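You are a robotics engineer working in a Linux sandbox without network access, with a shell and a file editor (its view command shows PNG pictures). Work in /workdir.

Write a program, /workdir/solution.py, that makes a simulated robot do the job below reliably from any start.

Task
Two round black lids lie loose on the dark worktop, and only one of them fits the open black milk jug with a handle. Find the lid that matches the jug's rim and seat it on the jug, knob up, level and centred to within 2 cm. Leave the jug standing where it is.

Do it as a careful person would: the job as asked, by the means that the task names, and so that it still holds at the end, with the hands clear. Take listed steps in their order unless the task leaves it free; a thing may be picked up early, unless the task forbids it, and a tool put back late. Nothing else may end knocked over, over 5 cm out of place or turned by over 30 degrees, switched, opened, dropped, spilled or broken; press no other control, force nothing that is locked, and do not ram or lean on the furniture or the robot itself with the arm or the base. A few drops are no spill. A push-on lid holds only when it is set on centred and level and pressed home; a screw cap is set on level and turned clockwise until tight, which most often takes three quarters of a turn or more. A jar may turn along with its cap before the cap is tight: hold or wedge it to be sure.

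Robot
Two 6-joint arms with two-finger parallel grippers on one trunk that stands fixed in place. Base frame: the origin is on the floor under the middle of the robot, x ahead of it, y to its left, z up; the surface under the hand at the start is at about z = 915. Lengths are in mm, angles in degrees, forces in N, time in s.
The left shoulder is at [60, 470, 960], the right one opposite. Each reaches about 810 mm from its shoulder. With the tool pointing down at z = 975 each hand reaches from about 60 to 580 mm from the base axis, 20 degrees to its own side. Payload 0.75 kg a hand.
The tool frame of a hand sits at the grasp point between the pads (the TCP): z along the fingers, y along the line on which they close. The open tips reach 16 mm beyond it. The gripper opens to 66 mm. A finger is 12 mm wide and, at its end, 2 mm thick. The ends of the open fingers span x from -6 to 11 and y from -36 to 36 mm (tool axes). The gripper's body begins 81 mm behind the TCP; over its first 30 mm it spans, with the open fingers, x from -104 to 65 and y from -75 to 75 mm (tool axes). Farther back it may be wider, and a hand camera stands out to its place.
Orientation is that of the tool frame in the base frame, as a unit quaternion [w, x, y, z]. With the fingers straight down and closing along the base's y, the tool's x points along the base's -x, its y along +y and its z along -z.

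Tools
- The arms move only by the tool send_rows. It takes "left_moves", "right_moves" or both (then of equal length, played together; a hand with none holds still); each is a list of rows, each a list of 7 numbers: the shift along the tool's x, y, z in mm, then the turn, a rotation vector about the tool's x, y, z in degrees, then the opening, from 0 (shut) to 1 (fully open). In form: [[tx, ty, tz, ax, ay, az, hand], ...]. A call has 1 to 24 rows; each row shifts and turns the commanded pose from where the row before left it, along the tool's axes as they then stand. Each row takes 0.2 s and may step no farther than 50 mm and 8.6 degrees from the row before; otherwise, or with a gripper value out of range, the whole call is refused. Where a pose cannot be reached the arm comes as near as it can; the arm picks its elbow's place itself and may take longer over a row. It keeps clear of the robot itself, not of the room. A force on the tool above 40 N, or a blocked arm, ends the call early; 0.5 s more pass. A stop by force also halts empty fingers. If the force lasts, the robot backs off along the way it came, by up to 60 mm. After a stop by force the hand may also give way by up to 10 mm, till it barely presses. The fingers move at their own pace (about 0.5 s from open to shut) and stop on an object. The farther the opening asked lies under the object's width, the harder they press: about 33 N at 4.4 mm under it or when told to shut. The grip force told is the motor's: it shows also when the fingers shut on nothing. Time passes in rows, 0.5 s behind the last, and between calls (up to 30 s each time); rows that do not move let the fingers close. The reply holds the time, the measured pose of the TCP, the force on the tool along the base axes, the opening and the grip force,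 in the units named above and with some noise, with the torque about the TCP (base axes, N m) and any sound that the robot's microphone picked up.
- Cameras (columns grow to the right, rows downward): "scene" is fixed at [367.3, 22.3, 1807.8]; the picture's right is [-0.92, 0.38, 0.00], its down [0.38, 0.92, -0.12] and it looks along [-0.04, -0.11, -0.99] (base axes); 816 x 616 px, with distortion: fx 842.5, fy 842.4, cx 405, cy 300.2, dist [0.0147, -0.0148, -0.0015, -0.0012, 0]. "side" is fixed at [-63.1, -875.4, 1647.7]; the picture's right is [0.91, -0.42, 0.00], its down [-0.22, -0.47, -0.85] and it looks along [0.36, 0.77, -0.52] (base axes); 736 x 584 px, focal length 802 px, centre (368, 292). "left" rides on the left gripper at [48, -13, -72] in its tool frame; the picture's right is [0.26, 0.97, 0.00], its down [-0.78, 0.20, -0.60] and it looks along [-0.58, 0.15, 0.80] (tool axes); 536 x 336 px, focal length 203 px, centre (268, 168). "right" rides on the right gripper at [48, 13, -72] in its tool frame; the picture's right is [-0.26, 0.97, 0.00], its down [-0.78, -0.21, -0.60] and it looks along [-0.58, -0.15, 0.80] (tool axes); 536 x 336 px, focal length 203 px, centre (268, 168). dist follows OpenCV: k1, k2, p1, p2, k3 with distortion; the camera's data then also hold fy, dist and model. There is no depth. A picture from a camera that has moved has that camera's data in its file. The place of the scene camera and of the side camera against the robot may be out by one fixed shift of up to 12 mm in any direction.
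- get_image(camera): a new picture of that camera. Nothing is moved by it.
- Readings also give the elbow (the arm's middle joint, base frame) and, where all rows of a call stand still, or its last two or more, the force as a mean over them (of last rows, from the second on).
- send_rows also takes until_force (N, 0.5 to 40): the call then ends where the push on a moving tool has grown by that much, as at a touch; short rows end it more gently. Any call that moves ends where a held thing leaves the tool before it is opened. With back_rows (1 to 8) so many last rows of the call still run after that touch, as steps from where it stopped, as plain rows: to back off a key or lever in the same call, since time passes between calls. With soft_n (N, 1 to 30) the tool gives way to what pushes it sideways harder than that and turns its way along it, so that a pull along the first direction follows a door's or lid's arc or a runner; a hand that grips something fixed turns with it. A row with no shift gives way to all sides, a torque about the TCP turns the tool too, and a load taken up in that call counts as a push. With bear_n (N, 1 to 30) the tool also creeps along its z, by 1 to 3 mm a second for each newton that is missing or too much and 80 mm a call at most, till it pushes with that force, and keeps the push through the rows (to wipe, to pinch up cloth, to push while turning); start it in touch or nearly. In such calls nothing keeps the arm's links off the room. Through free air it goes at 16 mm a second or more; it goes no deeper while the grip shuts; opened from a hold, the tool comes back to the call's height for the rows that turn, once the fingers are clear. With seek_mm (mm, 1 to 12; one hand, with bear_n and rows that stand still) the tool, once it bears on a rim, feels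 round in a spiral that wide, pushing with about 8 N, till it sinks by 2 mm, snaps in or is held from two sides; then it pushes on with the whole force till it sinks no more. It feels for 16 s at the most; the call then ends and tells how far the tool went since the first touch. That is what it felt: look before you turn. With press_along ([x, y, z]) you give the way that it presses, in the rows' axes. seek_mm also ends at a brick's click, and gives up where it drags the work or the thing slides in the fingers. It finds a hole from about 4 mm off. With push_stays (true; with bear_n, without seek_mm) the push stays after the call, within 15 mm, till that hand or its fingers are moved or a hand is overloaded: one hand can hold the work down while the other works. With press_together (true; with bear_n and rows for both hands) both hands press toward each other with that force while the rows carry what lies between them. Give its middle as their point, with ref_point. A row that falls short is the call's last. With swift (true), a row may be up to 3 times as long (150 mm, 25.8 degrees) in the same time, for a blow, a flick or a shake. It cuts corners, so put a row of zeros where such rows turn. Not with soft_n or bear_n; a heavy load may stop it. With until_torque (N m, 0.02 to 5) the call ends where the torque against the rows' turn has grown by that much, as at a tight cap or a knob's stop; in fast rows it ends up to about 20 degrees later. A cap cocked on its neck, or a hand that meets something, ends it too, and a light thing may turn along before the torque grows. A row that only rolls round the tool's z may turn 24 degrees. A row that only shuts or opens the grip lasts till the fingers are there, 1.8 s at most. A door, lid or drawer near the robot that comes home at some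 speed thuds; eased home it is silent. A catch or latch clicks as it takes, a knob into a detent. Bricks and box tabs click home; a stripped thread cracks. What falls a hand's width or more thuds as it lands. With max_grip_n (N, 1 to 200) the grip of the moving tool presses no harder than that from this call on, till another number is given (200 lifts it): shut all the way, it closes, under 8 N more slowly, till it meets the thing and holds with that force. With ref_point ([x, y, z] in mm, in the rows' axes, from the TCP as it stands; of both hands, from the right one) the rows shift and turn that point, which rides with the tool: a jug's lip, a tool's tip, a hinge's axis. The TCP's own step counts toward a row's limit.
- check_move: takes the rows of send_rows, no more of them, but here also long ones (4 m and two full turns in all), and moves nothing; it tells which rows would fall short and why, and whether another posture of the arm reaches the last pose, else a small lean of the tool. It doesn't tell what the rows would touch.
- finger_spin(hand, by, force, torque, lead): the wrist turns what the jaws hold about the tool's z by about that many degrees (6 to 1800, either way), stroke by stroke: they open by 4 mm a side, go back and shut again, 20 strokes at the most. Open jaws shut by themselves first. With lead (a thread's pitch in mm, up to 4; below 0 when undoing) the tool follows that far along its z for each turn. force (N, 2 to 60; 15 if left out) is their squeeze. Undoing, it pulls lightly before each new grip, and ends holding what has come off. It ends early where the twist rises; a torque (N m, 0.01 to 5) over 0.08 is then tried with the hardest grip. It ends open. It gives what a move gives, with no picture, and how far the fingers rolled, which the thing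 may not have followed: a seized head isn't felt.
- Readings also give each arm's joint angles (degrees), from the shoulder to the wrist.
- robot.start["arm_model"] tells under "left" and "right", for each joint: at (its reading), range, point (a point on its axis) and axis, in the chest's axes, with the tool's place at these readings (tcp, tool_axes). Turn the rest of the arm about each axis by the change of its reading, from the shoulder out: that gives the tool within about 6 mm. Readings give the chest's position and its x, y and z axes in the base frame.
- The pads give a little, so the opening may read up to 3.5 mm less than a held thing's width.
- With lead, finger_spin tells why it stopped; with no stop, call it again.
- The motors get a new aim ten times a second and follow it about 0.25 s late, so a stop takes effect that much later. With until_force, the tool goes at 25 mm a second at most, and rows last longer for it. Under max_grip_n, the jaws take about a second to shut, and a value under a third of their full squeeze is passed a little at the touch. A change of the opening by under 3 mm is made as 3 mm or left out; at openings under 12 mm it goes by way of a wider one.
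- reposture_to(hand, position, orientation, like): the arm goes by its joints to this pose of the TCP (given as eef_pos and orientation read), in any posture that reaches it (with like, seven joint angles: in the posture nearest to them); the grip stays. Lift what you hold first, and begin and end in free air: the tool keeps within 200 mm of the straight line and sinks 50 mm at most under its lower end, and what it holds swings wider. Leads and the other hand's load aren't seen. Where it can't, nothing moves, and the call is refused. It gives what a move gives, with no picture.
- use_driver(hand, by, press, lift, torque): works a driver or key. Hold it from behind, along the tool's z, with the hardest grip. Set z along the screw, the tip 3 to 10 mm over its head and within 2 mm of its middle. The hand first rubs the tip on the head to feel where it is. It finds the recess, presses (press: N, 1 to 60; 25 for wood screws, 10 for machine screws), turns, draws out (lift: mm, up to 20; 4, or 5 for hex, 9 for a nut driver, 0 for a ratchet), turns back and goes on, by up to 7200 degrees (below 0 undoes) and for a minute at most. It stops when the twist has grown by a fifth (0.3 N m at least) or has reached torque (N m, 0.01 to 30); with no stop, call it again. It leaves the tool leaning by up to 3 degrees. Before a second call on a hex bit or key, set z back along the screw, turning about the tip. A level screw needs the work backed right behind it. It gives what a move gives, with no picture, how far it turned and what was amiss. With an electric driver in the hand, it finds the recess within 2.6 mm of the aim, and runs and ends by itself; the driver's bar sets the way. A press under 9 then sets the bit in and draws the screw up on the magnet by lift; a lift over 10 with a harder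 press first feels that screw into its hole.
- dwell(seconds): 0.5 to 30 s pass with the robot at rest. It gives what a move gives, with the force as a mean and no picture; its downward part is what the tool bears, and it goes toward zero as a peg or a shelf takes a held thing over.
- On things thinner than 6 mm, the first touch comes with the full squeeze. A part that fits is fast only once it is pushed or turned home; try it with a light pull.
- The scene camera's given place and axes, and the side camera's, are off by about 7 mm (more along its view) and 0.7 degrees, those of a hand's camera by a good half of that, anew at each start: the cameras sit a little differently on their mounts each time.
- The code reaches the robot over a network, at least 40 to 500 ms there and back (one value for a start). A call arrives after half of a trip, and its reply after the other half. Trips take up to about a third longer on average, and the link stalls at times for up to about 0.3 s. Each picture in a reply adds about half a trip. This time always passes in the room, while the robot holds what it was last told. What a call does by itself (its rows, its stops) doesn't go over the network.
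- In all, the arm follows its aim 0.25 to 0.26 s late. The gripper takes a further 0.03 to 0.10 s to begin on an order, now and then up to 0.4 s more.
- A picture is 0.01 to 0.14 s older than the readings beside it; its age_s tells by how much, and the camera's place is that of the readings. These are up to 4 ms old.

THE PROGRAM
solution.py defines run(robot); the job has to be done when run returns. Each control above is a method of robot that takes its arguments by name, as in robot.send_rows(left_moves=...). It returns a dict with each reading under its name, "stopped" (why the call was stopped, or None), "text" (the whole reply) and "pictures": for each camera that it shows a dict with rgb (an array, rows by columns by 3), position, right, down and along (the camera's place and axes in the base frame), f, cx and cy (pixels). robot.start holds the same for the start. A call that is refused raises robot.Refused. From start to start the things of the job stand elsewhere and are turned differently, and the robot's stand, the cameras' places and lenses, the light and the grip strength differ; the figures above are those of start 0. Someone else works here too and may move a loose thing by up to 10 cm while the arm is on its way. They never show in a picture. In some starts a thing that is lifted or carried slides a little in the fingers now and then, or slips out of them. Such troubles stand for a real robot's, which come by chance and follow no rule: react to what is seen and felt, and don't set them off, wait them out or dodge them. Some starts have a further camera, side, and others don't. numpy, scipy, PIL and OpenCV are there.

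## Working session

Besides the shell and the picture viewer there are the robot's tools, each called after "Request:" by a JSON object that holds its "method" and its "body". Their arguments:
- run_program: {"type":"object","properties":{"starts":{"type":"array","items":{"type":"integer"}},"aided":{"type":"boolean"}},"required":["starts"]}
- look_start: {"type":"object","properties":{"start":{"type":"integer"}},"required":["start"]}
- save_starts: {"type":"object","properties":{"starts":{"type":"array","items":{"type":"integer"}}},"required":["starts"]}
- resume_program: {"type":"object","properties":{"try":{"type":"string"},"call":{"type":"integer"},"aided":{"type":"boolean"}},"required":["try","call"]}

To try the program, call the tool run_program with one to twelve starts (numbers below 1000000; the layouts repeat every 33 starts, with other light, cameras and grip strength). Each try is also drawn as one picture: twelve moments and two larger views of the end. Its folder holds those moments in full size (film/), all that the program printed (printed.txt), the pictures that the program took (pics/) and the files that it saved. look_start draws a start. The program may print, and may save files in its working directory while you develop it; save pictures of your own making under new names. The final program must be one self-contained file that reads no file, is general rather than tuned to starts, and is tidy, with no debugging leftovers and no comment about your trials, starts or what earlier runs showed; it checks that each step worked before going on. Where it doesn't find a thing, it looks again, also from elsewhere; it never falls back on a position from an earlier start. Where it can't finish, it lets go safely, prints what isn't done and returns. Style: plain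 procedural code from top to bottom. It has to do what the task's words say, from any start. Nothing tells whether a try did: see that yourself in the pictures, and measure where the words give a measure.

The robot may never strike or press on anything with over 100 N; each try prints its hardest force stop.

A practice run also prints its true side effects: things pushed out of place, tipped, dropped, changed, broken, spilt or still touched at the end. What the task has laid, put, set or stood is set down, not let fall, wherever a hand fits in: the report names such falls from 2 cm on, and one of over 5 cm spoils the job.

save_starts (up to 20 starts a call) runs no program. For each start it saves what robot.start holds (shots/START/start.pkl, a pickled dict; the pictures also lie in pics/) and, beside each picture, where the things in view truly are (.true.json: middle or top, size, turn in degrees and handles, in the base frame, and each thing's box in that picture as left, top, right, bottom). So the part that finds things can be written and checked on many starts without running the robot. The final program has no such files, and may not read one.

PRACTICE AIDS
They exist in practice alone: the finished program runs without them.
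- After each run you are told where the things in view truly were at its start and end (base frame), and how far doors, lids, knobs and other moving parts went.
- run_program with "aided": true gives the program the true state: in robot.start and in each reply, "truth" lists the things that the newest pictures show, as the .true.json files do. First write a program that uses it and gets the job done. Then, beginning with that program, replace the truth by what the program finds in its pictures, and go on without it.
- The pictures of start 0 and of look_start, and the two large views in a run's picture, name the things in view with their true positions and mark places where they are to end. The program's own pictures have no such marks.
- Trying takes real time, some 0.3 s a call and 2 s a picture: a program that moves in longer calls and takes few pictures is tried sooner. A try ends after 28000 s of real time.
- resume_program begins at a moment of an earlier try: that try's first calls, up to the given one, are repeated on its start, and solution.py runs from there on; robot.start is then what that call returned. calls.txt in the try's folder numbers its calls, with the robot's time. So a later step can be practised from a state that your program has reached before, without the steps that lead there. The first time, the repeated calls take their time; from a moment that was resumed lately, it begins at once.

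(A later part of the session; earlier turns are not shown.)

```bash
cd /workdir; cat dev/p1.py
```

```text
"""Seat the lid that fits on the open milk jug.

The scene camera finds the jug and the lid of its size. A hand takes the lid by
its knob with the tool tilted, so that the hand's own camera sees the lid and
the rim in one picture, steers the lid over the rim by that picture and lowers
it in. Lengths are in mm, angles in degrees, places in the base frame. A step
that fails raises RuntimeError, and the job is taken up again from a new look.
"""
import cv2
import numpy as np
from scipy import ndimage
from scipy.spatial.transform import Rotation

UP = np.array([0.0, 0.0, 1.0])
ZERO = np.zeros(3)
WORKTOP = 915.0

# The arms. A posture is (azimuth, shoulder, elbow, rotation vector of the wrist).
SHOULDER = {"left": np.array([60.0, 470.0, 960.0]), "right": np.array([60.0, -470.0, 960.0])}
UPPER_ARM, FOREARM, HAND = 305.9, 300.0, 200.0
REACH = 599.0                                # shoulder to wrist, with the elbow still a little bent
NOD = np.array([0, 1.0, 0, 0, 0, 0])         # one degree down by the shoulder alone
SLACK = 3.2                                  # the shoulder's friction swallows less than this
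TRAVEL_HEIGHT = 1180.0
HAND_SPHERES = np.array([                    # x, y, z in the tool frame, and radius
    [2, -36, 0, 12], [2, 36, 0, 12], [0, -50, -45, 22], [0, 50, -45, 22],
    [0, -55, -96, 25], [0, 55, -96, 25], [45, 0, -88, 30], [-75, 0, -100, 35],
    [0, 0, -140, 45], [0, 0, -200, 45]], float)

# The things, as the edges that a camera sees of them. A ring is (radius, height,
# whole or near half, points), a wall is (radius, from, to, points). The jug's
# origin is the middle of its rim, the lid's is the middle of its underside.
RIM, JUG_HEIGHT, HANDLE_REACH = 45.0, 110.0, 87.0
PLUG, PLUG_DEPTH, KNOB = RIM - 5, 6.0, 11.0
JUG = {"rings": [(RIM, 0, True, 56), (RIM - 3, 0, True, 56), (RIM - 0.5, 1 - JUG_HEIGHT, False, 32)],
       "walls": [(RIM, -100, -4, 16)]}
LID = {"rings": [(RIM + 1.6, 10, True, 64), (RIM + 1.8, 6.2, False, 48),
                 (KNOB, 34, True, 14), (KNOB, 10, False, 14)],
       "walls": [(KNOB, 12, 32, 7)]}
FINGER_EDGES = [                             # ends in the tool frame and points, of one open finger
    ((8.8, 32.4, 15.1), (-1.1, 32.4, 15.0), 8), ((-1.1, 32.4, 15.0), (-21.2, 37.8, -42.0), 16),
    ((8.8, 32.4, 15.1), (17.0, 37.9, -30.2), 10), ((2.4, 34.3, -1.8), (-12.8, 38.4, -44.6), 10),
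    ((2.4, 34.3, -1.8), (8.9, 38.0, -36.2), 10), ((6.9, 32.6, 21.8), (16.8, 52.3, -25.5), 16)]
FINGERS = {"lines": [(np.multiply(a, (1, s, 1)), np.multiply(b, (1, s, 1)), n)
                     for a, b, n in FINGER_EDGES for s in (1, -1)]}
GOOD_FIT, FAIR_FIT = 0.33, 0.26              # share of its edges that shows of a thing found, or followed

GRASP_HEIGHT, GRASP_SHORT = 28.0, 4.0        # the TCP over the lid's underside, and short of its axis
LID_LOOKS = [(75, 60), (30, 22), (0, 8)]     # (behind, over) the grasp, on the way in
JUG_LOOKS = [(35, 45), (0, 0)]
RELAY_COST = 3.0
MAP_CORNER, MAP_CELL = np.array([0.0, -700.0, WORKTOP]), 4.0
HOVER = 11.0                                 # the lid's underside over the rim while it is lined up


# ---------------------------------------------------------------- geometry

def unit(v):
    return v / np.linalg.norm(v, axis=-1, keepdims=True)


def level(v):
    return v * (1, 1, 0)


def turn(rotvec):
    return Rotation.from_rotvec(rotvec, degrees=True).as_matrix()


def rotvec(R):
    return Rotation.from_matrix(R).as_rotvec(degrees=True)


def heading(azimuth, pitch):
    """The frame whose z points that far round and that far down from straight up."""
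    return Rotation.from_euler("ZY", [azimuth, pitch], degrees=True).as_matrix()


def angle_between(a, b):
    return np.degrees(np.arccos(np.clip(a @ b, -1, 1)))


def turn_onto(a, b):
    return turn(unit(np.cross(a, b) + 1e-12) * angle_between(a, b))


def circle(radius, n=36):
    t = np.arange(n) * 2 * np.pi / n
    return radius * np.stack([np.cos(t), np.sin(t), 0 * t], -1)


def posture_of(side, p, R):
    d = p - HAND * R[:, 2] - SHOULDER[side]
    elbow = np.arccos(np.clip((d @ d - UPPER_ARM ** 2 - FOREARM ** 2) / (2 * UPPER_ARM * FOREARM), -1, 1))
    shoulder = (np.arctan2(np.hypot(d[0], d[1]), d[2])
                - np.arctan2(FOREARM * np.sin(elbow), UPPER_ARM + FOREARM * np.cos(elbow)))
    q = np.degrees([np.arctan2(d[1], d[0]), shoulder, elbow])
    return np.r_[q, rotvec(heading(q[0], q[1] + q[2]).T @ R)]


def pose_of(side, q):
    forearm = heading(q[0], q[1] + q[2])
    R = forearm @ turn(q[3:])
    return SHOULDER[side] + UPPER_ARM * heading(q[0], q[1])[:, 2] + FOREARM * forearm[:, 2] + HAND * R[:, 2], R


def stretch(side, p, R):
    return np.linalg.norm(p - HAND * R[:, 2] - SHOULDER[side])


def drawn_in(side, p, R):
    """The point p, drawn toward the shoulder at the same height till it is in reach."""
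    d = p - HAND * R[:, 2] - SHOULDER[side]
    excess = np.hypot(d[0], d[1]) - np.sqrt(REACH ** 2 - d[2] ** 2)
    return p - max(excess, 0) * unit(level(d))


def leaned_out(side, point, R, tip):
    """The pose that has tip (tool frame) at point, leaning a little flatter than R if reach needs it."""
    across = unit(np.cross(point - SHOULDER[side], UP))
    for lean in np.arange(0, 7, 0.25):
        leaned = turn(lean * across) @ R
        if stretch(side, point - leaned @ tip, leaned) <= REACH:
            return point - leaned @ tip, leaned
    raise RuntimeError(f"{point.round()} is out of the {side} hand's reach")


# ---------------------------------------------------------------- fitting shapes to pictures

def project(pic, points):
    d = points - pic["position"]
    depth = np.maximum(d @ pic["along"], 1.0)
    x, y = d @ pic["right"] / depth, d @ pic["down"] / depth
    if "dist" in pic:
        k1, k2, p1, p2, k3 = pic["dist"]
        r2 = np.minimum(x * x + y * y, 1.5)
        k = 1 + r2 * (k1 + r2 * (k2 + r2 * k3))
        x, y = (x * k + 2 * p1 * x * y + p2 * (r2 + 2 * x * x),
                y * k + p1 * (r2 + 2 * y * y) + 2 * p2 * x * y)
    return np.stack([pic["cx"] + pic["f"] * x, pic["cy"] + pic.get("fy", pic["f"]) * y], -1) - 0.5


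def sample(image, uv):
    flat = uv.reshape(-1, 2).astype(np.float32)
    rows = np.pad(flat, ((0, -len(flat) % 1024), (0, 0))).reshape(-1, 1024, 2)
    values = cv2.remap(image, rows, None, cv2.INTER_LINEAR)
    return values.reshape(-1, *image.shape[2:])[:len(flat)].reshape(uv.shape[:-1] + image.shape[2:])


def in_view(pic, uv, hidden=None):
    height, width = pic["rgb"].shape[:2]
    seen = (uv[..., 0] > 2) & (uv[..., 0] < width - 3) & (uv[..., 1] > 2) & (uv[..., 1] < height - 3)
    return seen if hidden is None else seen & (sample(hidden, uv) < 0.5)


def silhouette(pic, points):
    mask = np.zeros(pic["rgb"].shape[:2], np.float32)
    cv2.fillConvexPoly(mask, cv2.convexHull(project(pic, points).round().astype(np.int32)), 1)
    return cv2.dilate(mask, np.ones((3, 3)))


def with_edges(pic):
    """Add the thin edges: (cos, sin) of twice their normal's angle, times a strength up to 1."""
    r, g, b = cv2.split(cv2.GaussianBlur(np.sqrt(pic["rgb"].astype(np.float32) / 255 + 0.01), (0, 0), 0.9))
    image = cv2.merge([(r + g + b) / 3, 1.5 * (r - g), 0.7 * (g - b)])
    gx, gy = cv2.Scharr(image, -1, 1, 0) / 32, cv2.Scharr(image, -1, 0, 1) / 32
    c, s = (gx * gx - gy * gy).sum(2), (2 * gx * gy).sum(2)
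    power, angle = np.hypot(c, s), np.arctan2(s, c) / 2
    v, u = np.indices(power.shape, dtype=np.float32)
    du, dv = np.cos(angle), np.sin(angle)
    ridge = ((power >= cv2.remap(power, u + du, v + dv, cv2.INTER_LINEAR))
             & (power >= cv2.remap(power, u - du, v - dv, cv2.INTER_LINEAR)))
    grain = max(8 * np.percentile(power, 35), 0.004 ** 2)
    weight = ridge / (power + grain) / np.maximum(abs(du), abs(dv))
    return dict(pic, edges=cv2.merge([c * weight, s * weight]))


def outline(shape, centre, axis, eye):
    """Points (from the centre) and tangents of the shape's edges, as seen from eye."""
    front = unit(eye - centre - axis * ((eye - centre) @ axis))
    aside, distance = np.cross(axis, front), (eye - centre) @ front
    points, tangents = [], []
    for radius, height, whole, n in shape.get("rings", []):
        t = (np.arange(n) + 0.5) * 2 * np.pi / n
        t = t[whole | (np.cos(t) * distance > radius), None]
        points.append(radius * (np.cos(t) * front + np.sin(t) * aside) + height * axis)
        tangents.append(np.cos(t) * aside - np.sin(t) * front)
    lines = list(shape.get("lines", []))
    for radius, low, high, n in shape.get("walls", []):
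        if distance > 1.2 * radius:
            c = radius / distance
            for s in (np.sqrt(1 - c * c), -np.sqrt(1 - c * c)):
                foot = radius * (c * front + s * aside)
                lines.append((foot + low * axis, foot + high * axis, n))
    for a, b, n in lines:
        points.append(a + (b - a) * (np.arange(n)[:, None] + 0.5) / n)
        tangents.append(np.tile(unit(b - a), (n, 1)))
    return np.vstack(points), np.vstack(tangents)


def trace(pic, points, tangents):
    """Pixels of edge points, their normals, and the normals coded like the picture's edges."""
    uv = project(pic, points)
    du, dv = np.moveaxis(unit(project(pic, points + 0.5 * tangents) - uv + 1e-9), -1, 0)
    return uv, np.stack([-dv, du], -1), np.stack([dv * dv - du * du, -2 * du * dv], -1)


def refine(pic, shape, centre, axis, hidden=None, lean=5.0, lift=50.0):
    """Pull a shape onto the edges near it. lean and lift tell how free its axis and height are."""
    first_centre, first_axis = centre, axis
    steps = np.arange(-6, 6.01, 0.5)
    for width in (3, 2.5, 2, 1.5, 1.2, 1, 1, 0.8, 0.8):
        points, tangents = outline(shape, centre, axis, pic["position"])
        uv, normals, codes = trace(pic, centre + points, tangents)
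        seen = in_view(pic, uv, hidden)
        if seen.sum() < 20:
            return {"centre": centre, "axis": axis, "score": 0.0}
        points, uv, normals, codes = points[seen], uv[seen], normals[seen], codes[seen]
        edges = sample(pic["edges"], uv[:, None] + steps[:, None] * normals[:, None])
        strength = np.linalg.norm(edges, axis=-1)
        agreement = np.clip((edges * codes[:, None]).sum(-1) / (strength + 1e-6), 0, 1) ** 4
        pull = 0.5 * strength * agreement * np.exp(-steps ** 2 / (2 * width ** 2))
        support = pull.sum(1)
        offset, weight = pull @ steps / (support + 1e-6), support / (support + 0.25)
        motions = list(np.eye(3)) + [np.radians(np.cross(k, points)) for k in np.eye(3)[:2]]
        J = np.stack([((project(pic, centre + points + 0.2 * m) - uv) * normals).sum(1) / 0.2
                      for m in motions], 1)
        prior = (2 * width / np.array([50, 50, lift, lean, lean])) ** 2
        drift = np.r_[centre - first_centre, np.degrees(np.cross(first_axis, axis))[:2]]
        step = 1.3 * np.linalg.solve(J.T @ (weight[:, None] * J) + np.diag(prior),
                                     J.T @ (weight * offset) - prior * drift)
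        centre, axis = centre + step[:3], turn([*step[3:], 0]) @ axis
    return {"centre": centre, "axis": axis, "score": np.minimum(support, 1).sum() / (len(support) + 10)}


def best_places(pic, grid, points, tangents, blur, count, hidden=None):
    """The places of a grid at which the edge points lie best on the picture's edges."""
    uv, _, codes = trace(pic, grid[..., None, :] + points, tangents)
    edges = sample(cv2.GaussianBlur(pic["edges"], (0, 0), blur) * 2.5 * blur, uv)
    seen = in_view(pic, uv, hidden)
    score = (np.clip((edges * codes).sum(-1), 0, 1) * seen).sum(-1) / (seen.sum(-1) + 8)
    peaks = score == ndimage.maximum_filter(score, 5)
    return grid[peaks][np.argsort(-score[peaks])[:count]]


def locate(pic, shape, centre, axis, span, hidden=None, lean=5.0):
    """The best fit of a shape within span (x, y, z) of where it is expected."""
    pixel = np.linalg.norm(centre - pic["position"]) / pic["f"]
    step = max(2 * pixel, (8 * np.prod(span) / 12000) ** (1 / 3))
    ticks = [np.arange(-(s // step), s // step + 1) * step for s in span]
    grid = centre + np.stack(np.meshgrid(*ticks, indexing="ij"), -1)
    points, tangents = outline(shape, centre, axis, pic["position"])
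    places = best_places(pic, grid, points[::2], tangents[::2], max(1.2, 0.5 * step / pixel), 6, hidden)
    fits = [refine(pic, shape, place, axis, hidden, lean) for place in [centre, *places]]
    return max(fits, key=lambda fit: fit["score"])
```

```bash
cd /workdir; cat dev/p2.py
```

```text
# ---------------------------------------------------------------- moving an arm

def take_up_arm(robot, side):
    """An arm's state. Its camera's true place is found from the open fingers in its picture."""
    arm = {"robot": robot, "side": side, "grip": 1.0, "bias": 0.5 * NOD}
    read(arm, robot.start)
    p, R = arm["aim"] = arm["pose"]
    pic = with_edges(robot.start["pictures"][side])
    pic.update({key: R.T @ pic[key] for key in ("right", "down", "along")}, position=R.T @ (pic["position"] - p))
    fingers = locate(pic, FINGERS, ZERO, UP, (11, 11, 11), lean=0.01)
    arm["mount_error"] = fingers["centre"] if fingers["score"] > GOOD_FIT else ZERO
    return arm


def read(arm, reply):
    w, x, y, z = reply[arm["side"] + "_orientation"]
    arm["pose"] = np.array(reply[arm["side"] + "_eef_pos"]), Rotation.from_quat([x, y, z, w]).as_matrix()
    arm["gap"] = reply[arm["side"] + "_finger_gap"]


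def send(arm, rows):
    for first in range(0, len(rows), 24):
        reply = arm["robot"].send_rows(**{arm["side"] + "_moves": rows[first:first + 24]})
        read(arm, reply)
        if reply["stopped"]:
            arm["aim"] = arm["pose"]
            raise RuntimeError(f"the {arm['side']} arm was stopped: {reply['stopped']}")


def move(arm, poses, step=30.0):
    """Through the poses, the wrist going in straight lines, and to rest."""
    rows = []
    for p, R in poses:
        p0, R0 = arm["aim"]
        wrist_shift, spin = p - p0 - HAND * (R[:, 2] - R0[:, 2]), rotvec(R0.T @ R)
        n = int((np.linalg.norm(wrist_shift) + HAND * np.radians(np.linalg.norm(spin))) / step) + 1
        for k in range(n):
            before, after = R0 @ turn(spin * k / n), R0 @ turn(spin * (k + 1) / n)
            shift = before.T @ (wrist_shift / n + HAND * (after[:, 2] - before[:, 2]))
            rows.append([*shift.tolist(), *(spin / n).tolist(), arm["grip"]])
        arm["aim"] = p, R
    send(arm, rows + [[0, 0, 0, 0, 0, 0, arm["grip"]]])


def set_grip(arm, opening):
    arm["grip"] = opening
    send(arm, [[0, 0, 0, 0, 0, 0, opening]] * 2)


def nodded(side, pose, degrees):
    return pose_of(side, posture_of(side, *pose) + degrees * NOD)


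def nod(arm, degrees, step=12.0):
    """Lower the hand (or raise it, below 0) by the shoulder alone; friction holds the other joints."""
    move(arm, [nodded(arm["side"], arm["aim"], degrees)], step)


def degrees_per_mm(side, point):
    return np.degrees(1 / np.linalg.norm(level(point - SHOULDER[side])))


def settle(arm, p, R, tolerance, tip=ZERO):
    """Bring tip (tool frame) to where the pose puts it, correcting the soft joints by their readings.

    The shoulder always arrives from above, so that its friction acts the same way each time.
    """
    side = arm["side"]
    goal = posture_of(side, p, R)
    aim = goal + arm["bias"] - 0.2 * NOD
    error = goal - posture_of(side, *arm["pose"])
    for _ in range(12):
        pose = pose_of(side, aim)
        if error[1] < -0.25:
            move(arm, [nodded(side, arm["aim"], -SLACK), nodded(side, pose, -SLACK), pose], 18.0)
        else:
            move(arm, [pose], 18.0)
        now = posture_of(side, *arm["pose"])
        arm["bias"], error = aim - now, goal - now
        reached, reached_R = pose_of(side, now + error * NOD)
        miss = np.linalg.norm(level(reached + reached_R @ tip - p - R @ tip))
        if miss < tolerance and abs(arm["pose"][0][2] - p[2]) < 1.5 + tolerance:
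            return
        aim = aim + 0.8 * error


def travel(arm, p, R):
    """Up and across, to travelling height over p."""
    side = arm["side"]
    poses = []
    if arm["aim"][0][2] < TRAVEL_HEIGHT - 40:
        nod(arm, -SLACK - 2)
        p0, R0 = arm["aim"]
        poses.append((drawn_in(side, level(p0) + TRAVEL_HEIGHT * UP, R0), R0))
    move(arm, poses + [(drawn_in(side, level(p) + TRAVEL_HEIGHT * UP, R), R)])


def park(arm):
    """Back near the shoulder, out of the scene camera's view of the worktop."""
    travel(arm, np.array([180.0, 0.85 * SHOULDER[arm["side"]][1], 0]), heading(0, 180))


def stand_off(arm, p, R, back, rise, tolerance):
    """Settle that far behind and over the pose."""
    point = p - back * unit(level(R[:, 2])) + rise * UP
    settle(arm, drawn_in(arm["side"], point, R), R, tolerance)


def hand_picture(arm):
    pic = with_edges(arm["robot"].get_image(camera=arm["side"])["pictures"][arm["side"]])
    return dict(pic, position=pic["position"] - arm["pose"][1] @ arm["mount_error"])


# ---------------------------------------------------------------- surveying the worktop

def with_worktop(pic):
    """Add the mask of the bare worktop, which is redder than what stands on it."""
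    r, g, b = cv2.split(cv2.GaussianBlur(pic["rgb"].astype(np.float32), (0, 0), 2))
    redness = np.clip(1000 * (r - g) / (r + g + b + 15), 0, 200).astype(np.uint8)
    redder = cv2.threshold(redness, 0, 1, cv2.THRESH_OTSU)[1]
    return dict(pic, worktop=(redder * (g - b < 0.55 * (r - g))).astype(np.float32))


def candidates(pic, shape, height, doubted):
    """Places where the shape may stand at that height, each with a merit."""
    radius, ring_height = shape["rings"][0][:2]
    grid = np.stack(np.meshgrid(np.arange(220, 820, 3.0), np.arange(-540, 540, 3.0), height, indexing="ij"), -1)
    points, tangents = outline(shape, ZERO, UP, np.array([1e-3, 0, 1e3]))
    eye, brightness, found = pic["position"], pic["rgb"].mean(2).astype(np.float32), []
    for place in best_places(pic, grid, points[::3], tangents[::3], 1.5, 16):
        inner = project(pic, place + ring_height * UP + np.vstack([circle(k * radius) for k in (0.4, 0.65, 0.9)]))
        outer = project(pic, place + ring_height * UP + np.vstack([circle(radius + 9), circle(radius + 25)]))
        seen, bare = in_view(pic, inner), in_view(pic, outer) & (sample(pic["worktop"], outer) > 0.5)
        if seen.sum() < 30 or bare.sum() < 15 or sample(pic["worktop"], inner)[seen].mean() > 0.6:
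            continue
        fit = locate(pic, shape, place, UP, (14, 14, 28), lean=0.3)
        ground = np.median(sample(brightness, outer)[bare])
        pale_inside = sample(brightness, inner)[seen].mean() / ground
        pale_edge = np.median(sample(brightness, project(pic, fit["centre"] + ring_height * UP + circle(radius - 1)))) / ground
        merit = fit["score"] - 0.004 * max(abs(fit["centre"][2] - height) - 25, 0)   # of the right size
        merit -= 0.3 * np.clip(pale_edge - 1.7, 0, 1)                                # black at the edge
        if shape is LID:
            merit -= 0.3 * np.clip(pale_inside - 1.35, 0, 1)                         # black all over
        else:
            merit -= 0.4 * np.clip(1.35 - pale_inside, 0, 0.25)                      # bright inside
        if merit > GOOD_FIT:
            centre = eye + (fit["centre"] - eye) * (height - eye[2]) / (fit["centre"][2] - eye[2])
            found.append((merit - 0.15 * sum(np.linalg.norm(centre - doubt) < 40 for doubt in doubted), centre))
    return found


def best_pair(jugs, lids):
    """The likeliest jug and lid that are not one and the same thing; None for what is missing."""
    pairs = [(a + b, jug, lid) for a, jug in jugs for b, lid in lids if np.linalg.norm(level(jug - lid)) > 2 * RIM - 10]
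    pairs = pairs or [(a, jug, None) for a, jug in jugs] or [(0, None, None)]
    return max(pairs, key=lambda pair: pair[0])[1:]


def survey(robot, arms, doubted):
    """Find the jug and the lid as wide as its rim: from the scene camera, else from the hands."""
    pic = scene = with_worktop(with_edges(robot.get_image(camera="scene")["pictures"]["scene"]))
    jugs, lids = [], []
    for arm in (None, *arms.values()):
        if arm:
            travel(arm, np.array([300.0, 0.3 * SHOULDER[arm["side"]][1], 0]), heading(0, 180))
            pic = with_worktop(hand_picture(arm))
            park(arm)
        jugs = jugs or candidates(pic, JUG, WORKTOP + JUG_HEIGHT, doubted)
        lids += candidates(pic, LID, WORKTOP, doubted)
        jug, lid = best_pair(jugs, lids)
        if lid is not None:
            break
    if jug is None:
        raise RuntimeError("the jug is not to be seen")
    return {"pic": scene, "jug": jug, "lid": lid}


def map_obstacles(world):
    """Add the worktop's front edge, the jug and its handle as posts (top and radius),
    and a map of the distance to whatever else is not seen to be bare worktop."""
    pic = world["pic"]
    cells = MAP_CORNER + MAP_CELL * np.stack(np.meshgrid(np.arange(250), np.arange(350), 0), -1)[:, :, 0]
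    uv = project(pic, cells)
    bare = ndimage.binary_opening(in_view(pic, uv) & (sample(pic["worktop"], uv) > 0.5), iterations=3)
    patches, _ = ndimage.label(bare)
    world["front"] = np.percentile(cells[patches == np.bincount(patches[bare]).argmax()][:, 0], 2)
    ring = world["jug"] + circle(HANDLE_REACH - 15, 72)
    handle = ring[sample(pic["worktop"], project(pic, ring - 15 * UP)) < 0.7]
    world["posts"] = np.array([[*world["jug"], RIM]] + [[*point, 15] for point in handle])
    known = silhouette(pic, world["jug"] + np.vstack([circle(RIM + 6), circle(RIM + 6) - JUG_HEIGHT * UP]))
    known += silhouette(pic, world["lid"] + circle(RIM + 8))
    taken = ~bare & (sample(known, uv) == 0) & (cells[..., 0] > world["front"] + 40)
    patches, _ = ndimage.label(ndimage.binary_opening(taken, iterations=3))
    wide = MAP_CELL * ndimage.distance_transform_edt(patches > 0) > 35      # stains and glare are smaller
    taken = np.isin(patches, patches[wide])
    distance = ndimage.distance_transform_edt(~taken) - ndimage.distance_transform_edt(taken)
    world["room"] = MAP_CELL * distance.astype(np.float32)


def room_at(world, points):
    """How far the scene camera's lines of sight through the points pass from obstacles."""
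    eye = world["pic"]["position"]
    scale = (eye[2] - points[..., 2:]) / (eye[2] - WORKTOP)
    cells = (eye + (points - eye) / scale - MAP_CORNER)[..., :2] / MAP_CELL
    return scale[..., 0] * sample(world["room"], np.clip(cells, 0, np.subtract(world["room"].shape[::-1], 1)))


# ---------------------------------------------------------------- choosing how to go about it

def grasp_point(lid, R):
    return lid + GRASP_HEIGHT * UP - GRASP_SHORT * unit(level(R[:, 2]))


def best_approach(world, side, lid, tilt, stand_offs):
    """(cost, orientation) of the best way for a hand at that tilt to hold a lid at a place."""
    toward = lid - SHOULDER[side]
    best = np.inf, None
    for swing in range(-40, 41, 8):
        R = heading(np.degrees(np.arctan2(toward[1], toward[0])) + swing, 180 - tilt)
        p = grasp_point(lid, R)
        if stretch(side, p, R) > REACH:
            continue
        path = np.array([p - back * unit(level(R[:, 2])) + rise * UP for back, rise in stand_offs])
        centres, radii = path[:, None] + HAND_SPHERES[:, :3] @ R.T, HAND_SPHERES[:, 3]
        off = centres[..., None, :] - world["posts"][:, :3]
        aside = np.linalg.norm(level(off), axis=-1) - world["posts"][:, 3]
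        to_jug = np.hypot(np.maximum(aside, 0), np.maximum(off[..., 2], 0)).min(-1)
        at_jug = np.linalg.norm(level(lid - world["jug"])) < RIM
        cost = 0 if at_jug else 3 * (np.clip(1 - (to_jug - radii) / 35, 0, 3) ** 2).max(0).sum()
        low = centres[..., 2] - radii < WORKTOP + 250
        crowding = np.clip(1 - (room_at(world, centres) - radii) / 40, 0, 2)
        cost += 0.4 * ((low * crowding) ** 2).max(0).sum()
        wrist_bend = angle_between(turn(posture_of(side, p, R)[3:])[:, 2], UP)
        cost += 2 * max(1 - wrist_bend / 16, 0) + (swing / 45) ** 2
        cost += 1.5 * max(1 - (REACH - stretch(side, p, R)) / 14, 0) ** 2
        if cost < best[0]:
            best = cost, R
    return best


def best_carry(world, source, target, target_stand_offs):
    """The best hand, tilt and orientations for taking the lid from source to target."""
    plans = []
    for side in SHOULDER:
        for tilt in (55, 58, 61):
            pick_cost, pick_R = best_approach(world, side, source, tilt, LID_LOOKS + [(0, 100)])
            put_cost, put_R = best_approach(world, side, target, tilt, target_stand_offs)
            plans.append({"cost": pick_cost + put_cost + (tilt - 55) / 4, "side": side,
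                          "pick_R": pick_R, "put_R": put_R, "target": target})
    return min(plans, key=lambda plan: plan["cost"])


def make_plan(world):
    """Straight to the jug, or first to a free spot on the worktop from which a hand can get it there."""
    seat = world["jug"] - PLUG_DEPTH * UP
    best = dict(best_carry(world, world["lid"], seat, JUG_LOOKS), relay=False)
    if best["cost"] > RELAY_COST:
        spots = np.stack(np.meshgrid(np.arange(300, 660, 25.0), np.arange(-250, 250, 25.0), WORKTOP), -1).reshape(-1, 3)
        free = ((spots[:, 0] > world["front"] + RIM + 10) & (room_at(world, spots) > RIM + 25)
                & (np.linalg.norm(level(spots - world["jug"]), axis=-1) > HANDLE_REACH + RIM + 20))
        for spot in spots[free]:
            cost = RELAY_COST + best_carry(world, spot, seat, JUG_LOOKS)["cost"]
            if cost < best["cost"]:
                first = best_carry(world, world["lid"], spot, [(0, 0), (0, 100)])
                if cost + first["cost"] < best["cost"]:
                    best = dict(first, cost=cost + first["cost"], relay=True)
    if best["cost"] == np.inf:
        raise RuntimeError("no hand reaches both the lid and the jug")
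    return best
```

```bash
cd /workdir; cat dev/p3.py; cat dev/hook.py; cat dev/build.sh
```

```text
# ---------------------------------------------------------------- the steps of the job

def inspect_jug(arms, world, doubted):
    """Measure the rim with a hand's camera, and correct the scene camera's place by it."""
    seat = world["jug"] - PLUG_DEPTH * UP
    side = min(SHOULDER, key=lambda side: np.linalg.norm(seat - SHOULDER[side]))
    toward = unit(level(seat - SHOULDER[side]))
    cost, R = best_approach(world, side, seat - 45 * toward + 55 * UP, 55, [(0, 0)])
    if R is None:
        cost, R = best_approach(world, side, seat - 90 * toward + 55 * UP, 55, [(0, 0)])
    if R is None:
        raise RuntimeError("the jug is out of reach")
    arm = arms[side]
    travel(arm, seat - 60 * toward, R)
    stand_off(arm, grasp_point(seat, R), R, 60, 60, 6)
    rim = locate(hand_picture(arm), JUG, world["jug"], UP, (45, 45, 25))
    if rim["score"] < GOOD_FIT:
        doubted.append(world["jug"])
        raise RuntimeError("the jug is not where the scene camera saw it")
    p = arm["pose"][0]
    shift = level(p + turn_onto(rim["axis"], UP) @ (rim["centre"] - p) - world["jug"])
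    world.update(pic=dict(world["pic"], position=world["pic"]["position"] + shift),
                 jug=world["jug"] + shift, lid=world["lid"] + shift)
    map_obstacles(world)


def holds_knob(arm):
    return arm["grip"] == 0 and abs(arm["gap"] - 2 * KNOB) < 5


def pick(arm, centre, R, doubted):
    """Close in on the lid by the hand's camera and grip its knob."""
    side, lid = arm["side"], {"centre": centre, "axis": UP}
    p = grasp_point(centre, R)
    travel(arm, p - LID_LOOKS[0][0] * unit(level(R[:, 2])), R)
    grasp_R = R
    for (back, rise), span in zip(LID_LOOKS, ((45, 45, 25), (14, 14, 14), (8, 8, 8))):
        stand_off(arm, p, grasp_R, back, rise, 1.5 + back / 20)
        lid = locate(hand_picture(arm), LID, lid["centre"], lid["axis"], span)
        if lid["score"] < (GOOD_FIT if back else FAIR_FIT) or angle_between(lid["axis"], UP) > 15:
            doubted.append(centre)
            raise RuntimeError("the lid is not where it was seen")
        true_up = turn_onto(UP, lid["axis"])
        p, grasp_R = leaned_out(side, lid["centre"] + true_up @ grasp_point(ZERO, R), true_up @ R, ZERO)
    settle(arm, p, grasp_R, 1.5)
    p, R = arm["pose"]
    arm["held"] = R.T @ (lid["centre"] - p) * (1, 0, 1), R.T @ lid["axis"]
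    arm["taken_from"] = arm["pose"]
    set_grip(arm, 0.0)
    if not holds_knob(arm):
        raise RuntimeError(f"the fingers shut to {arm['gap']} mm, not on the knob")


def see_held_lid(arm, pic, span=8):
    """Where the lid is in the fingers, which it may have slid in."""
    p, R = arm["pose"]
    centre, axis = p + R @ arm["held"][0], R @ arm["held"][1]
    lid = locate(pic, LID, centre, axis, (span,) * 3)
    if lid["score"] < GOOD_FIT:
        swung = [turn(degrees * R[:, 1]) for degrees in (-24, -12, 0, 12, 24)]
        lid = max([lid] + [locate(pic, LID, p + S @ (centre - p), S @ axis, (15, 15, 15), lean=10) for S in swung],
                  key=lambda fit: fit["score"])
    if lid["score"] < FAIR_FIT:
        raise RuntimeError("the lid is not to be seen in the fingers")
    arm["held"] = R.T @ (lid["centre"] - p), R.T @ lid["axis"]
    return lid


def see_lid_and_rim(arm, rim, span):
    if not holds_knob(arm):
        raise RuntimeError("the lid has left the fingers")
    pic = hand_picture(arm)
    lid = see_held_lid(arm, pic)
    body = np.vstack([circle(RIM + 3) + 10 * UP, circle(RIM + 3) + 5 * UP, circle(PLUG + 1), circle(KNOB) + 34 * UP])
    hidden = silhouette(pic, lid["centre"] + body @ turn_onto(UP, lid["axis"]).T)
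    rim = locate(pic, JUG, rim["centre"], rim["axis"], span, hidden)
    if rim["score"] < GOOD_FIT or angle_between(rim["axis"], UP) > 12:
        raise RuntimeError("the jug's rim is not where it was seen")
    return lid, rim


def carry(arm, target, R, back):
    """Lift the lid, check that it came along, and take it over to the target."""
    nod(arm, -SLACK - 2)
    if not holds_knob(arm):
        raise RuntimeError("the lid has left the fingers")
    see_held_lid(arm, hand_picture(arm))
    travel(arm, target - back * unit(level(R[:, 2])), R)


def set_down(arm, p, R):
    """Lower the lid onto the worktop till the hand stops following, and let go."""
    travel(arm, p, R)
    stand_off(arm, p, R, 0, 15, 3)
    for _ in range(8):
        height = arm["pose"][0][2]
        nod(arm, 6 * degrees_per_mm(arm["side"], p), 6.0)
        if height - arm["pose"][0][2] < 2 and height < p[2] + 10:
            break
    set_grip(arm, 1.0)


def descent(side, point, rim):
    """How a point moves for each mm that the shoulder lowers it, in the hand's picture."""
    across = np.cross(UP, point - SHOULDER[side])
    way = turn_onto(UP, rim["axis"]) @ np.cross(across, point - SHOULDER[side])
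    return way / -(way @ rim["axis"])


def line_up(arm, lid, rim):
    """Hover with the lid level and so placed that lowering it by the shoulder takes it into the rim."""
    side = arm["side"]
    for _ in range(8):
        over = rim["centre"] - HOVER * descent(side, rim["centre"], rim)
        R = turn_onto(lid["axis"], rim["axis"]) @ arm["pose"][1]
        settle(arm, *leaned_out(side, over, R, arm["held"][0]), 0.6, arm["held"][0])
        lid, rim = see_lid_and_rim(arm, rim, (7, 7, 7))
        height = (lid["centre"] - rim["centre"]) @ rim["axis"]
        miss = np.linalg.norm(lid["centre"] + height * descent(side, lid["centre"], rim) - rim["centre"])
        if miss < 0.9 and height < HOVER + 5 and angle_between(lid["axis"], rim["axis"]) < 5:
            break
    return lid, rim


def plug_depth(lid, rim):
    """How far the highest point of the plug's lower edge is under the rim."""
    return (rim["centre"] - lid["centre"]) @ rim["axis"] - PLUG * np.sin(np.radians(angle_between(lid["axis"], rim["axis"])))


def seat(arm, jug, R):
    """Put the held lid into the rim, lifting it again whenever it lands on the edge."""
    side = arm["side"]
    p = grasp_point(jug - PLUG_DEPTH * UP, R)
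    stand_off(arm, p, R, *JUG_LOOKS[0], 3)
    p, R = arm["pose"]
    lid, rim = see_lid_and_rim(arm, {"centre": jug, "axis": R @ arm["held"][1]}, (40, 40, 20))
    for _ in range(8):
        lid, rim = line_up(arm, lid, rim)
        drop = (lid["centre"] - rim["centre"]) @ rim["axis"] + PLUG_DEPTH + 3
        nod(arm, drop * degrees_per_mm(side, arm["pose"][0]), 4.0)
        lid = see_held_lid(arm, hand_picture(arm))
        if plug_depth(lid, rim) < 0.5:
            continue
        set_grip(arm, 1.0)
        lid = see_held_lid(arm, hand_picture(arm))
        if plug_depth(lid, rim) > 2.5:
            return
        set_grip(arm, 0.0)
    raise RuntimeError("the lid does not go into the rim")


def let_go(arm):
    """Put a held lid back where it was taken, and open the hand."""
    if holds_knob(arm):
        set_down(arm, *arm["taken_from"])
    elif arm["grip"] < 1:
        set_grip(arm, 1.0)


def attempt(robot, arms, doubted):
    """One go from a new look at the worktop. Tells whether the lid is then on the jug."""
    world = survey(robot, arms, doubted)
    on_jug = world["lid"] is None
    if on_jug:                               # not on the worktop: it may lie on the jug, unchecked
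        world["lid"] = world["jug"] - PLUG_DEPTH * UP
    map_obstacles(world)
    if not on_jug:
        inspect_jug(arms, world, doubted)
    plan = make_plan(world)
    arm = arms[plan["side"]]
    for other in arms.values():
        if other is not arm:
            park(other)
    pick(arm, world["lid"], plan["pick_R"], doubted)
    if plan["relay"]:
        carry(arm, plan["target"], plan["put_R"], 0)
        set_down(arm, grasp_point(plan["target"], plan["put_R"]), plan["put_R"])
        print(f"The {plan['side']} hand set the lid down at {plan['target'][:2].round()}, in better reach.")
        return False
    carry(arm, plan["target"], plan["put_R"], JUG_LOOKS[0][0])
    seat(arm, world["jug"], plan["put_R"])
    return True


def clear_hands(arms):
    for arm in arms.values():
        for _ in range(3):
            try:
                let_go(arm)
                park(arm)
                break
            except (RuntimeError, arm["robot"].Refused) as trouble:
                print(f"While clearing the hands, {trouble}.")


def run(robot):
    arms = {side: take_up_arm(robot, side) for side in SHOULDER}
    doubted, done = [], False
    clear_hands(arms)
    for _ in range(8):
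        try:
            done = attempt(robot, arms, doubted)
        except (RuntimeError, robot.Refused) as trouble:
            print(f"Looking again, as {trouble}.")
        clear_hands(arms)
        if done:
            print("The lid is seated on the jug.")
            return
    print("Not done: the lid is not seated on the jug.")


# ======== development hook (not part of the final program)
import pickle as _pk, time as _tm
np.set_printoptions(precision=1, suppress=True, linewidth=200)
_L, _T, _OUT, _N = [], {}, [], [0]
def _say(*a, loud=False):
    t = ' '.join(str(x) for x in a); _OUT.append(t)
    if loud: print(t)
def _tl():
    l = _T.get('frother lid'); j = _T.get('frother jug')
    s = ''
    if l: s += f"lid {l['centre']} tilt {l.get('tilt')}"
    if j:
        a = np.radians(j['yaw']); s += f" jug {np.array(j['centre'][:2]) - 21 * np.array([np.cos(a), np.sin(a)])} z {j['centre'][2]} tilt {j.get('tilt')}"
    return s
class _R:
    def __init__(s, r): s.r = r; s.start = r.start; s.Refused = r.Refused
    def get_image(s, **k):
        o = s.r.get_image(**k); _N[0] += 1
        _T.clear(); _T.update({t['name']: t for t in o.get('truth', [])})
        _L.append(dict(cam=k['camera'], n=_N[0], truth=dict(_T), fits=[], pic={a: b for a, b in o['pictures'][k['camera']].items() if a != 'rgb'}))
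        return o
    def send_rows(s, **k):
        o = s.r.send_rows(**k); _N[0] += 1; s.t = o['time']
        h = 'left' if 'left_moves' in k else 'right'; f = np.linalg.norm(o[h + '_contact_force'])
        _OUT.append(f"      #{_N[0]} t{o['time']} {h} {len(k[h + '_moves'])} {o[h + '_eef_pos']} gap {o[h + '_finger_gap']} F {o[h + '_contact_force']} q {o[h + '_joint angles']}")
        if o['stopped']: _say('STOPPED', _N[0], o['stopped'], o['text'][:300], loud=True)
        return o
def _wrap(name, after):
    f = globals()[name]
    def g(*a, **k):
        n = _N[0]; r = f(*a, **k); after(r, n, *a, **k); return r
    globals()[name] = g
def _loc(r, n, pic, shape, c, ax, span, *a, **k):
    if _L and 'worktop' not in pic and shape is not FINGERS:
        _L[-1]['fits'].append(('LID' if shape is LID else 'JUG', r)); _L[-1]['pic']['position'] = pic['position']
        _say('   fit', _N[0], 'LID' if shape is LID else 'JUG', r['centre'], 'd', r['centre'] - c, 'ax', np.degrees(r['axis'][:2]), f"{r['score']:.2f}", _tl())
_wrap('locate', _loc)
_wrap('settle', lambda r, n, arm, p, R, tol, *a: _say('  settle', _N[0] - n, 'calls', f'tol {tol:.1f}', arm['pose'][0] - p, 'bias', arm['bias'].round(2)))
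_wrap('survey', lambda r, n, *a: _say('survey', r['jug'], r['lid'], _tl(), loud=True))
_wrap('take_up_arm', lambda r, n, *a: _say('mount', r['mount_error']))
_wrap('inspect_jug', lambda r, n, arms, w, *a: _say('inspected', w['jug'], w['lid']))
def _pl(r, n, w):
    def d(x, R): return f"az {np.degrees(np.arctan2(R[1,2],R[0,2])):.0f} el {posture_of(r['side'],grasp_point(x,R),R)[2]:.0f}"
    _say('plan', r['side'], f"t {180-angle_between(r['pick_R'][:,2],UP):.0f} cost {r['cost']:.1f}", 'RELAY' if r['relay'] else '', d(w['lid'], r['pick_R']), '->', d(r['target'], r['put_R']), loud=True)
_wrap('make_plan', _pl)
_wrap('pick', lambda r, n, arm, *a: _say('picked', _N[0], 'gap', arm['gap'], 'held', arm['held'][0], loud=True))
_wrap('see_held_lid', lambda r, n, arm, *a: _say('   held', arm['held'][0], np.degrees(arm['held'][1])))
def _lu(r, n, arm, *a):
    lid, rim = r[:2]; h = (lid['centre'] - rim['centre']) @ rim['axis']
    _say('lined up', _N[0] - n, 'calls h', round(h, 1), 'miss', lid['centre'] + h * descent(arm['side'], lid['centre'], rim) - rim['centre'], 'tilt', round(angle_between(lid['axis'], rim['axis']), 1), f"{lid['score']:.2f} {rim['score']:.2f}", loud=True)
_wrap('line_up', _lu)
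_wrap('plug_depth', lambda r, n, lid, rim: _say('depth', _N[0], round(r, 1), lid['centre'] - rim['centre'], 'tilt', round(angle_between(lid['axis'], rim['axis']), 1), _tl(), loud=True))
_run = run
def run(robot):
    r = _R(robot)
    try: _run(r)
    finally:
        print('time', r.t, 'calls', _N[0], 'pics', len(_L))
        open('log.txt', 'w').write('\n'.join(_OUT)); _pk.dump(_L, open('log.pkl', 'wb'))
cd /workdir; cat dev/p1.py dev/p2.py dev/p3.py > dev/final.py
if [ "$1" = clean ]; then cp dev/final.py solution.py; else cat dev/final.py dev/hook.py > solution.py; fi
python3 -c "import ast;ast.parse(open('solution.py').read())"; wc -l dev/final.py
```

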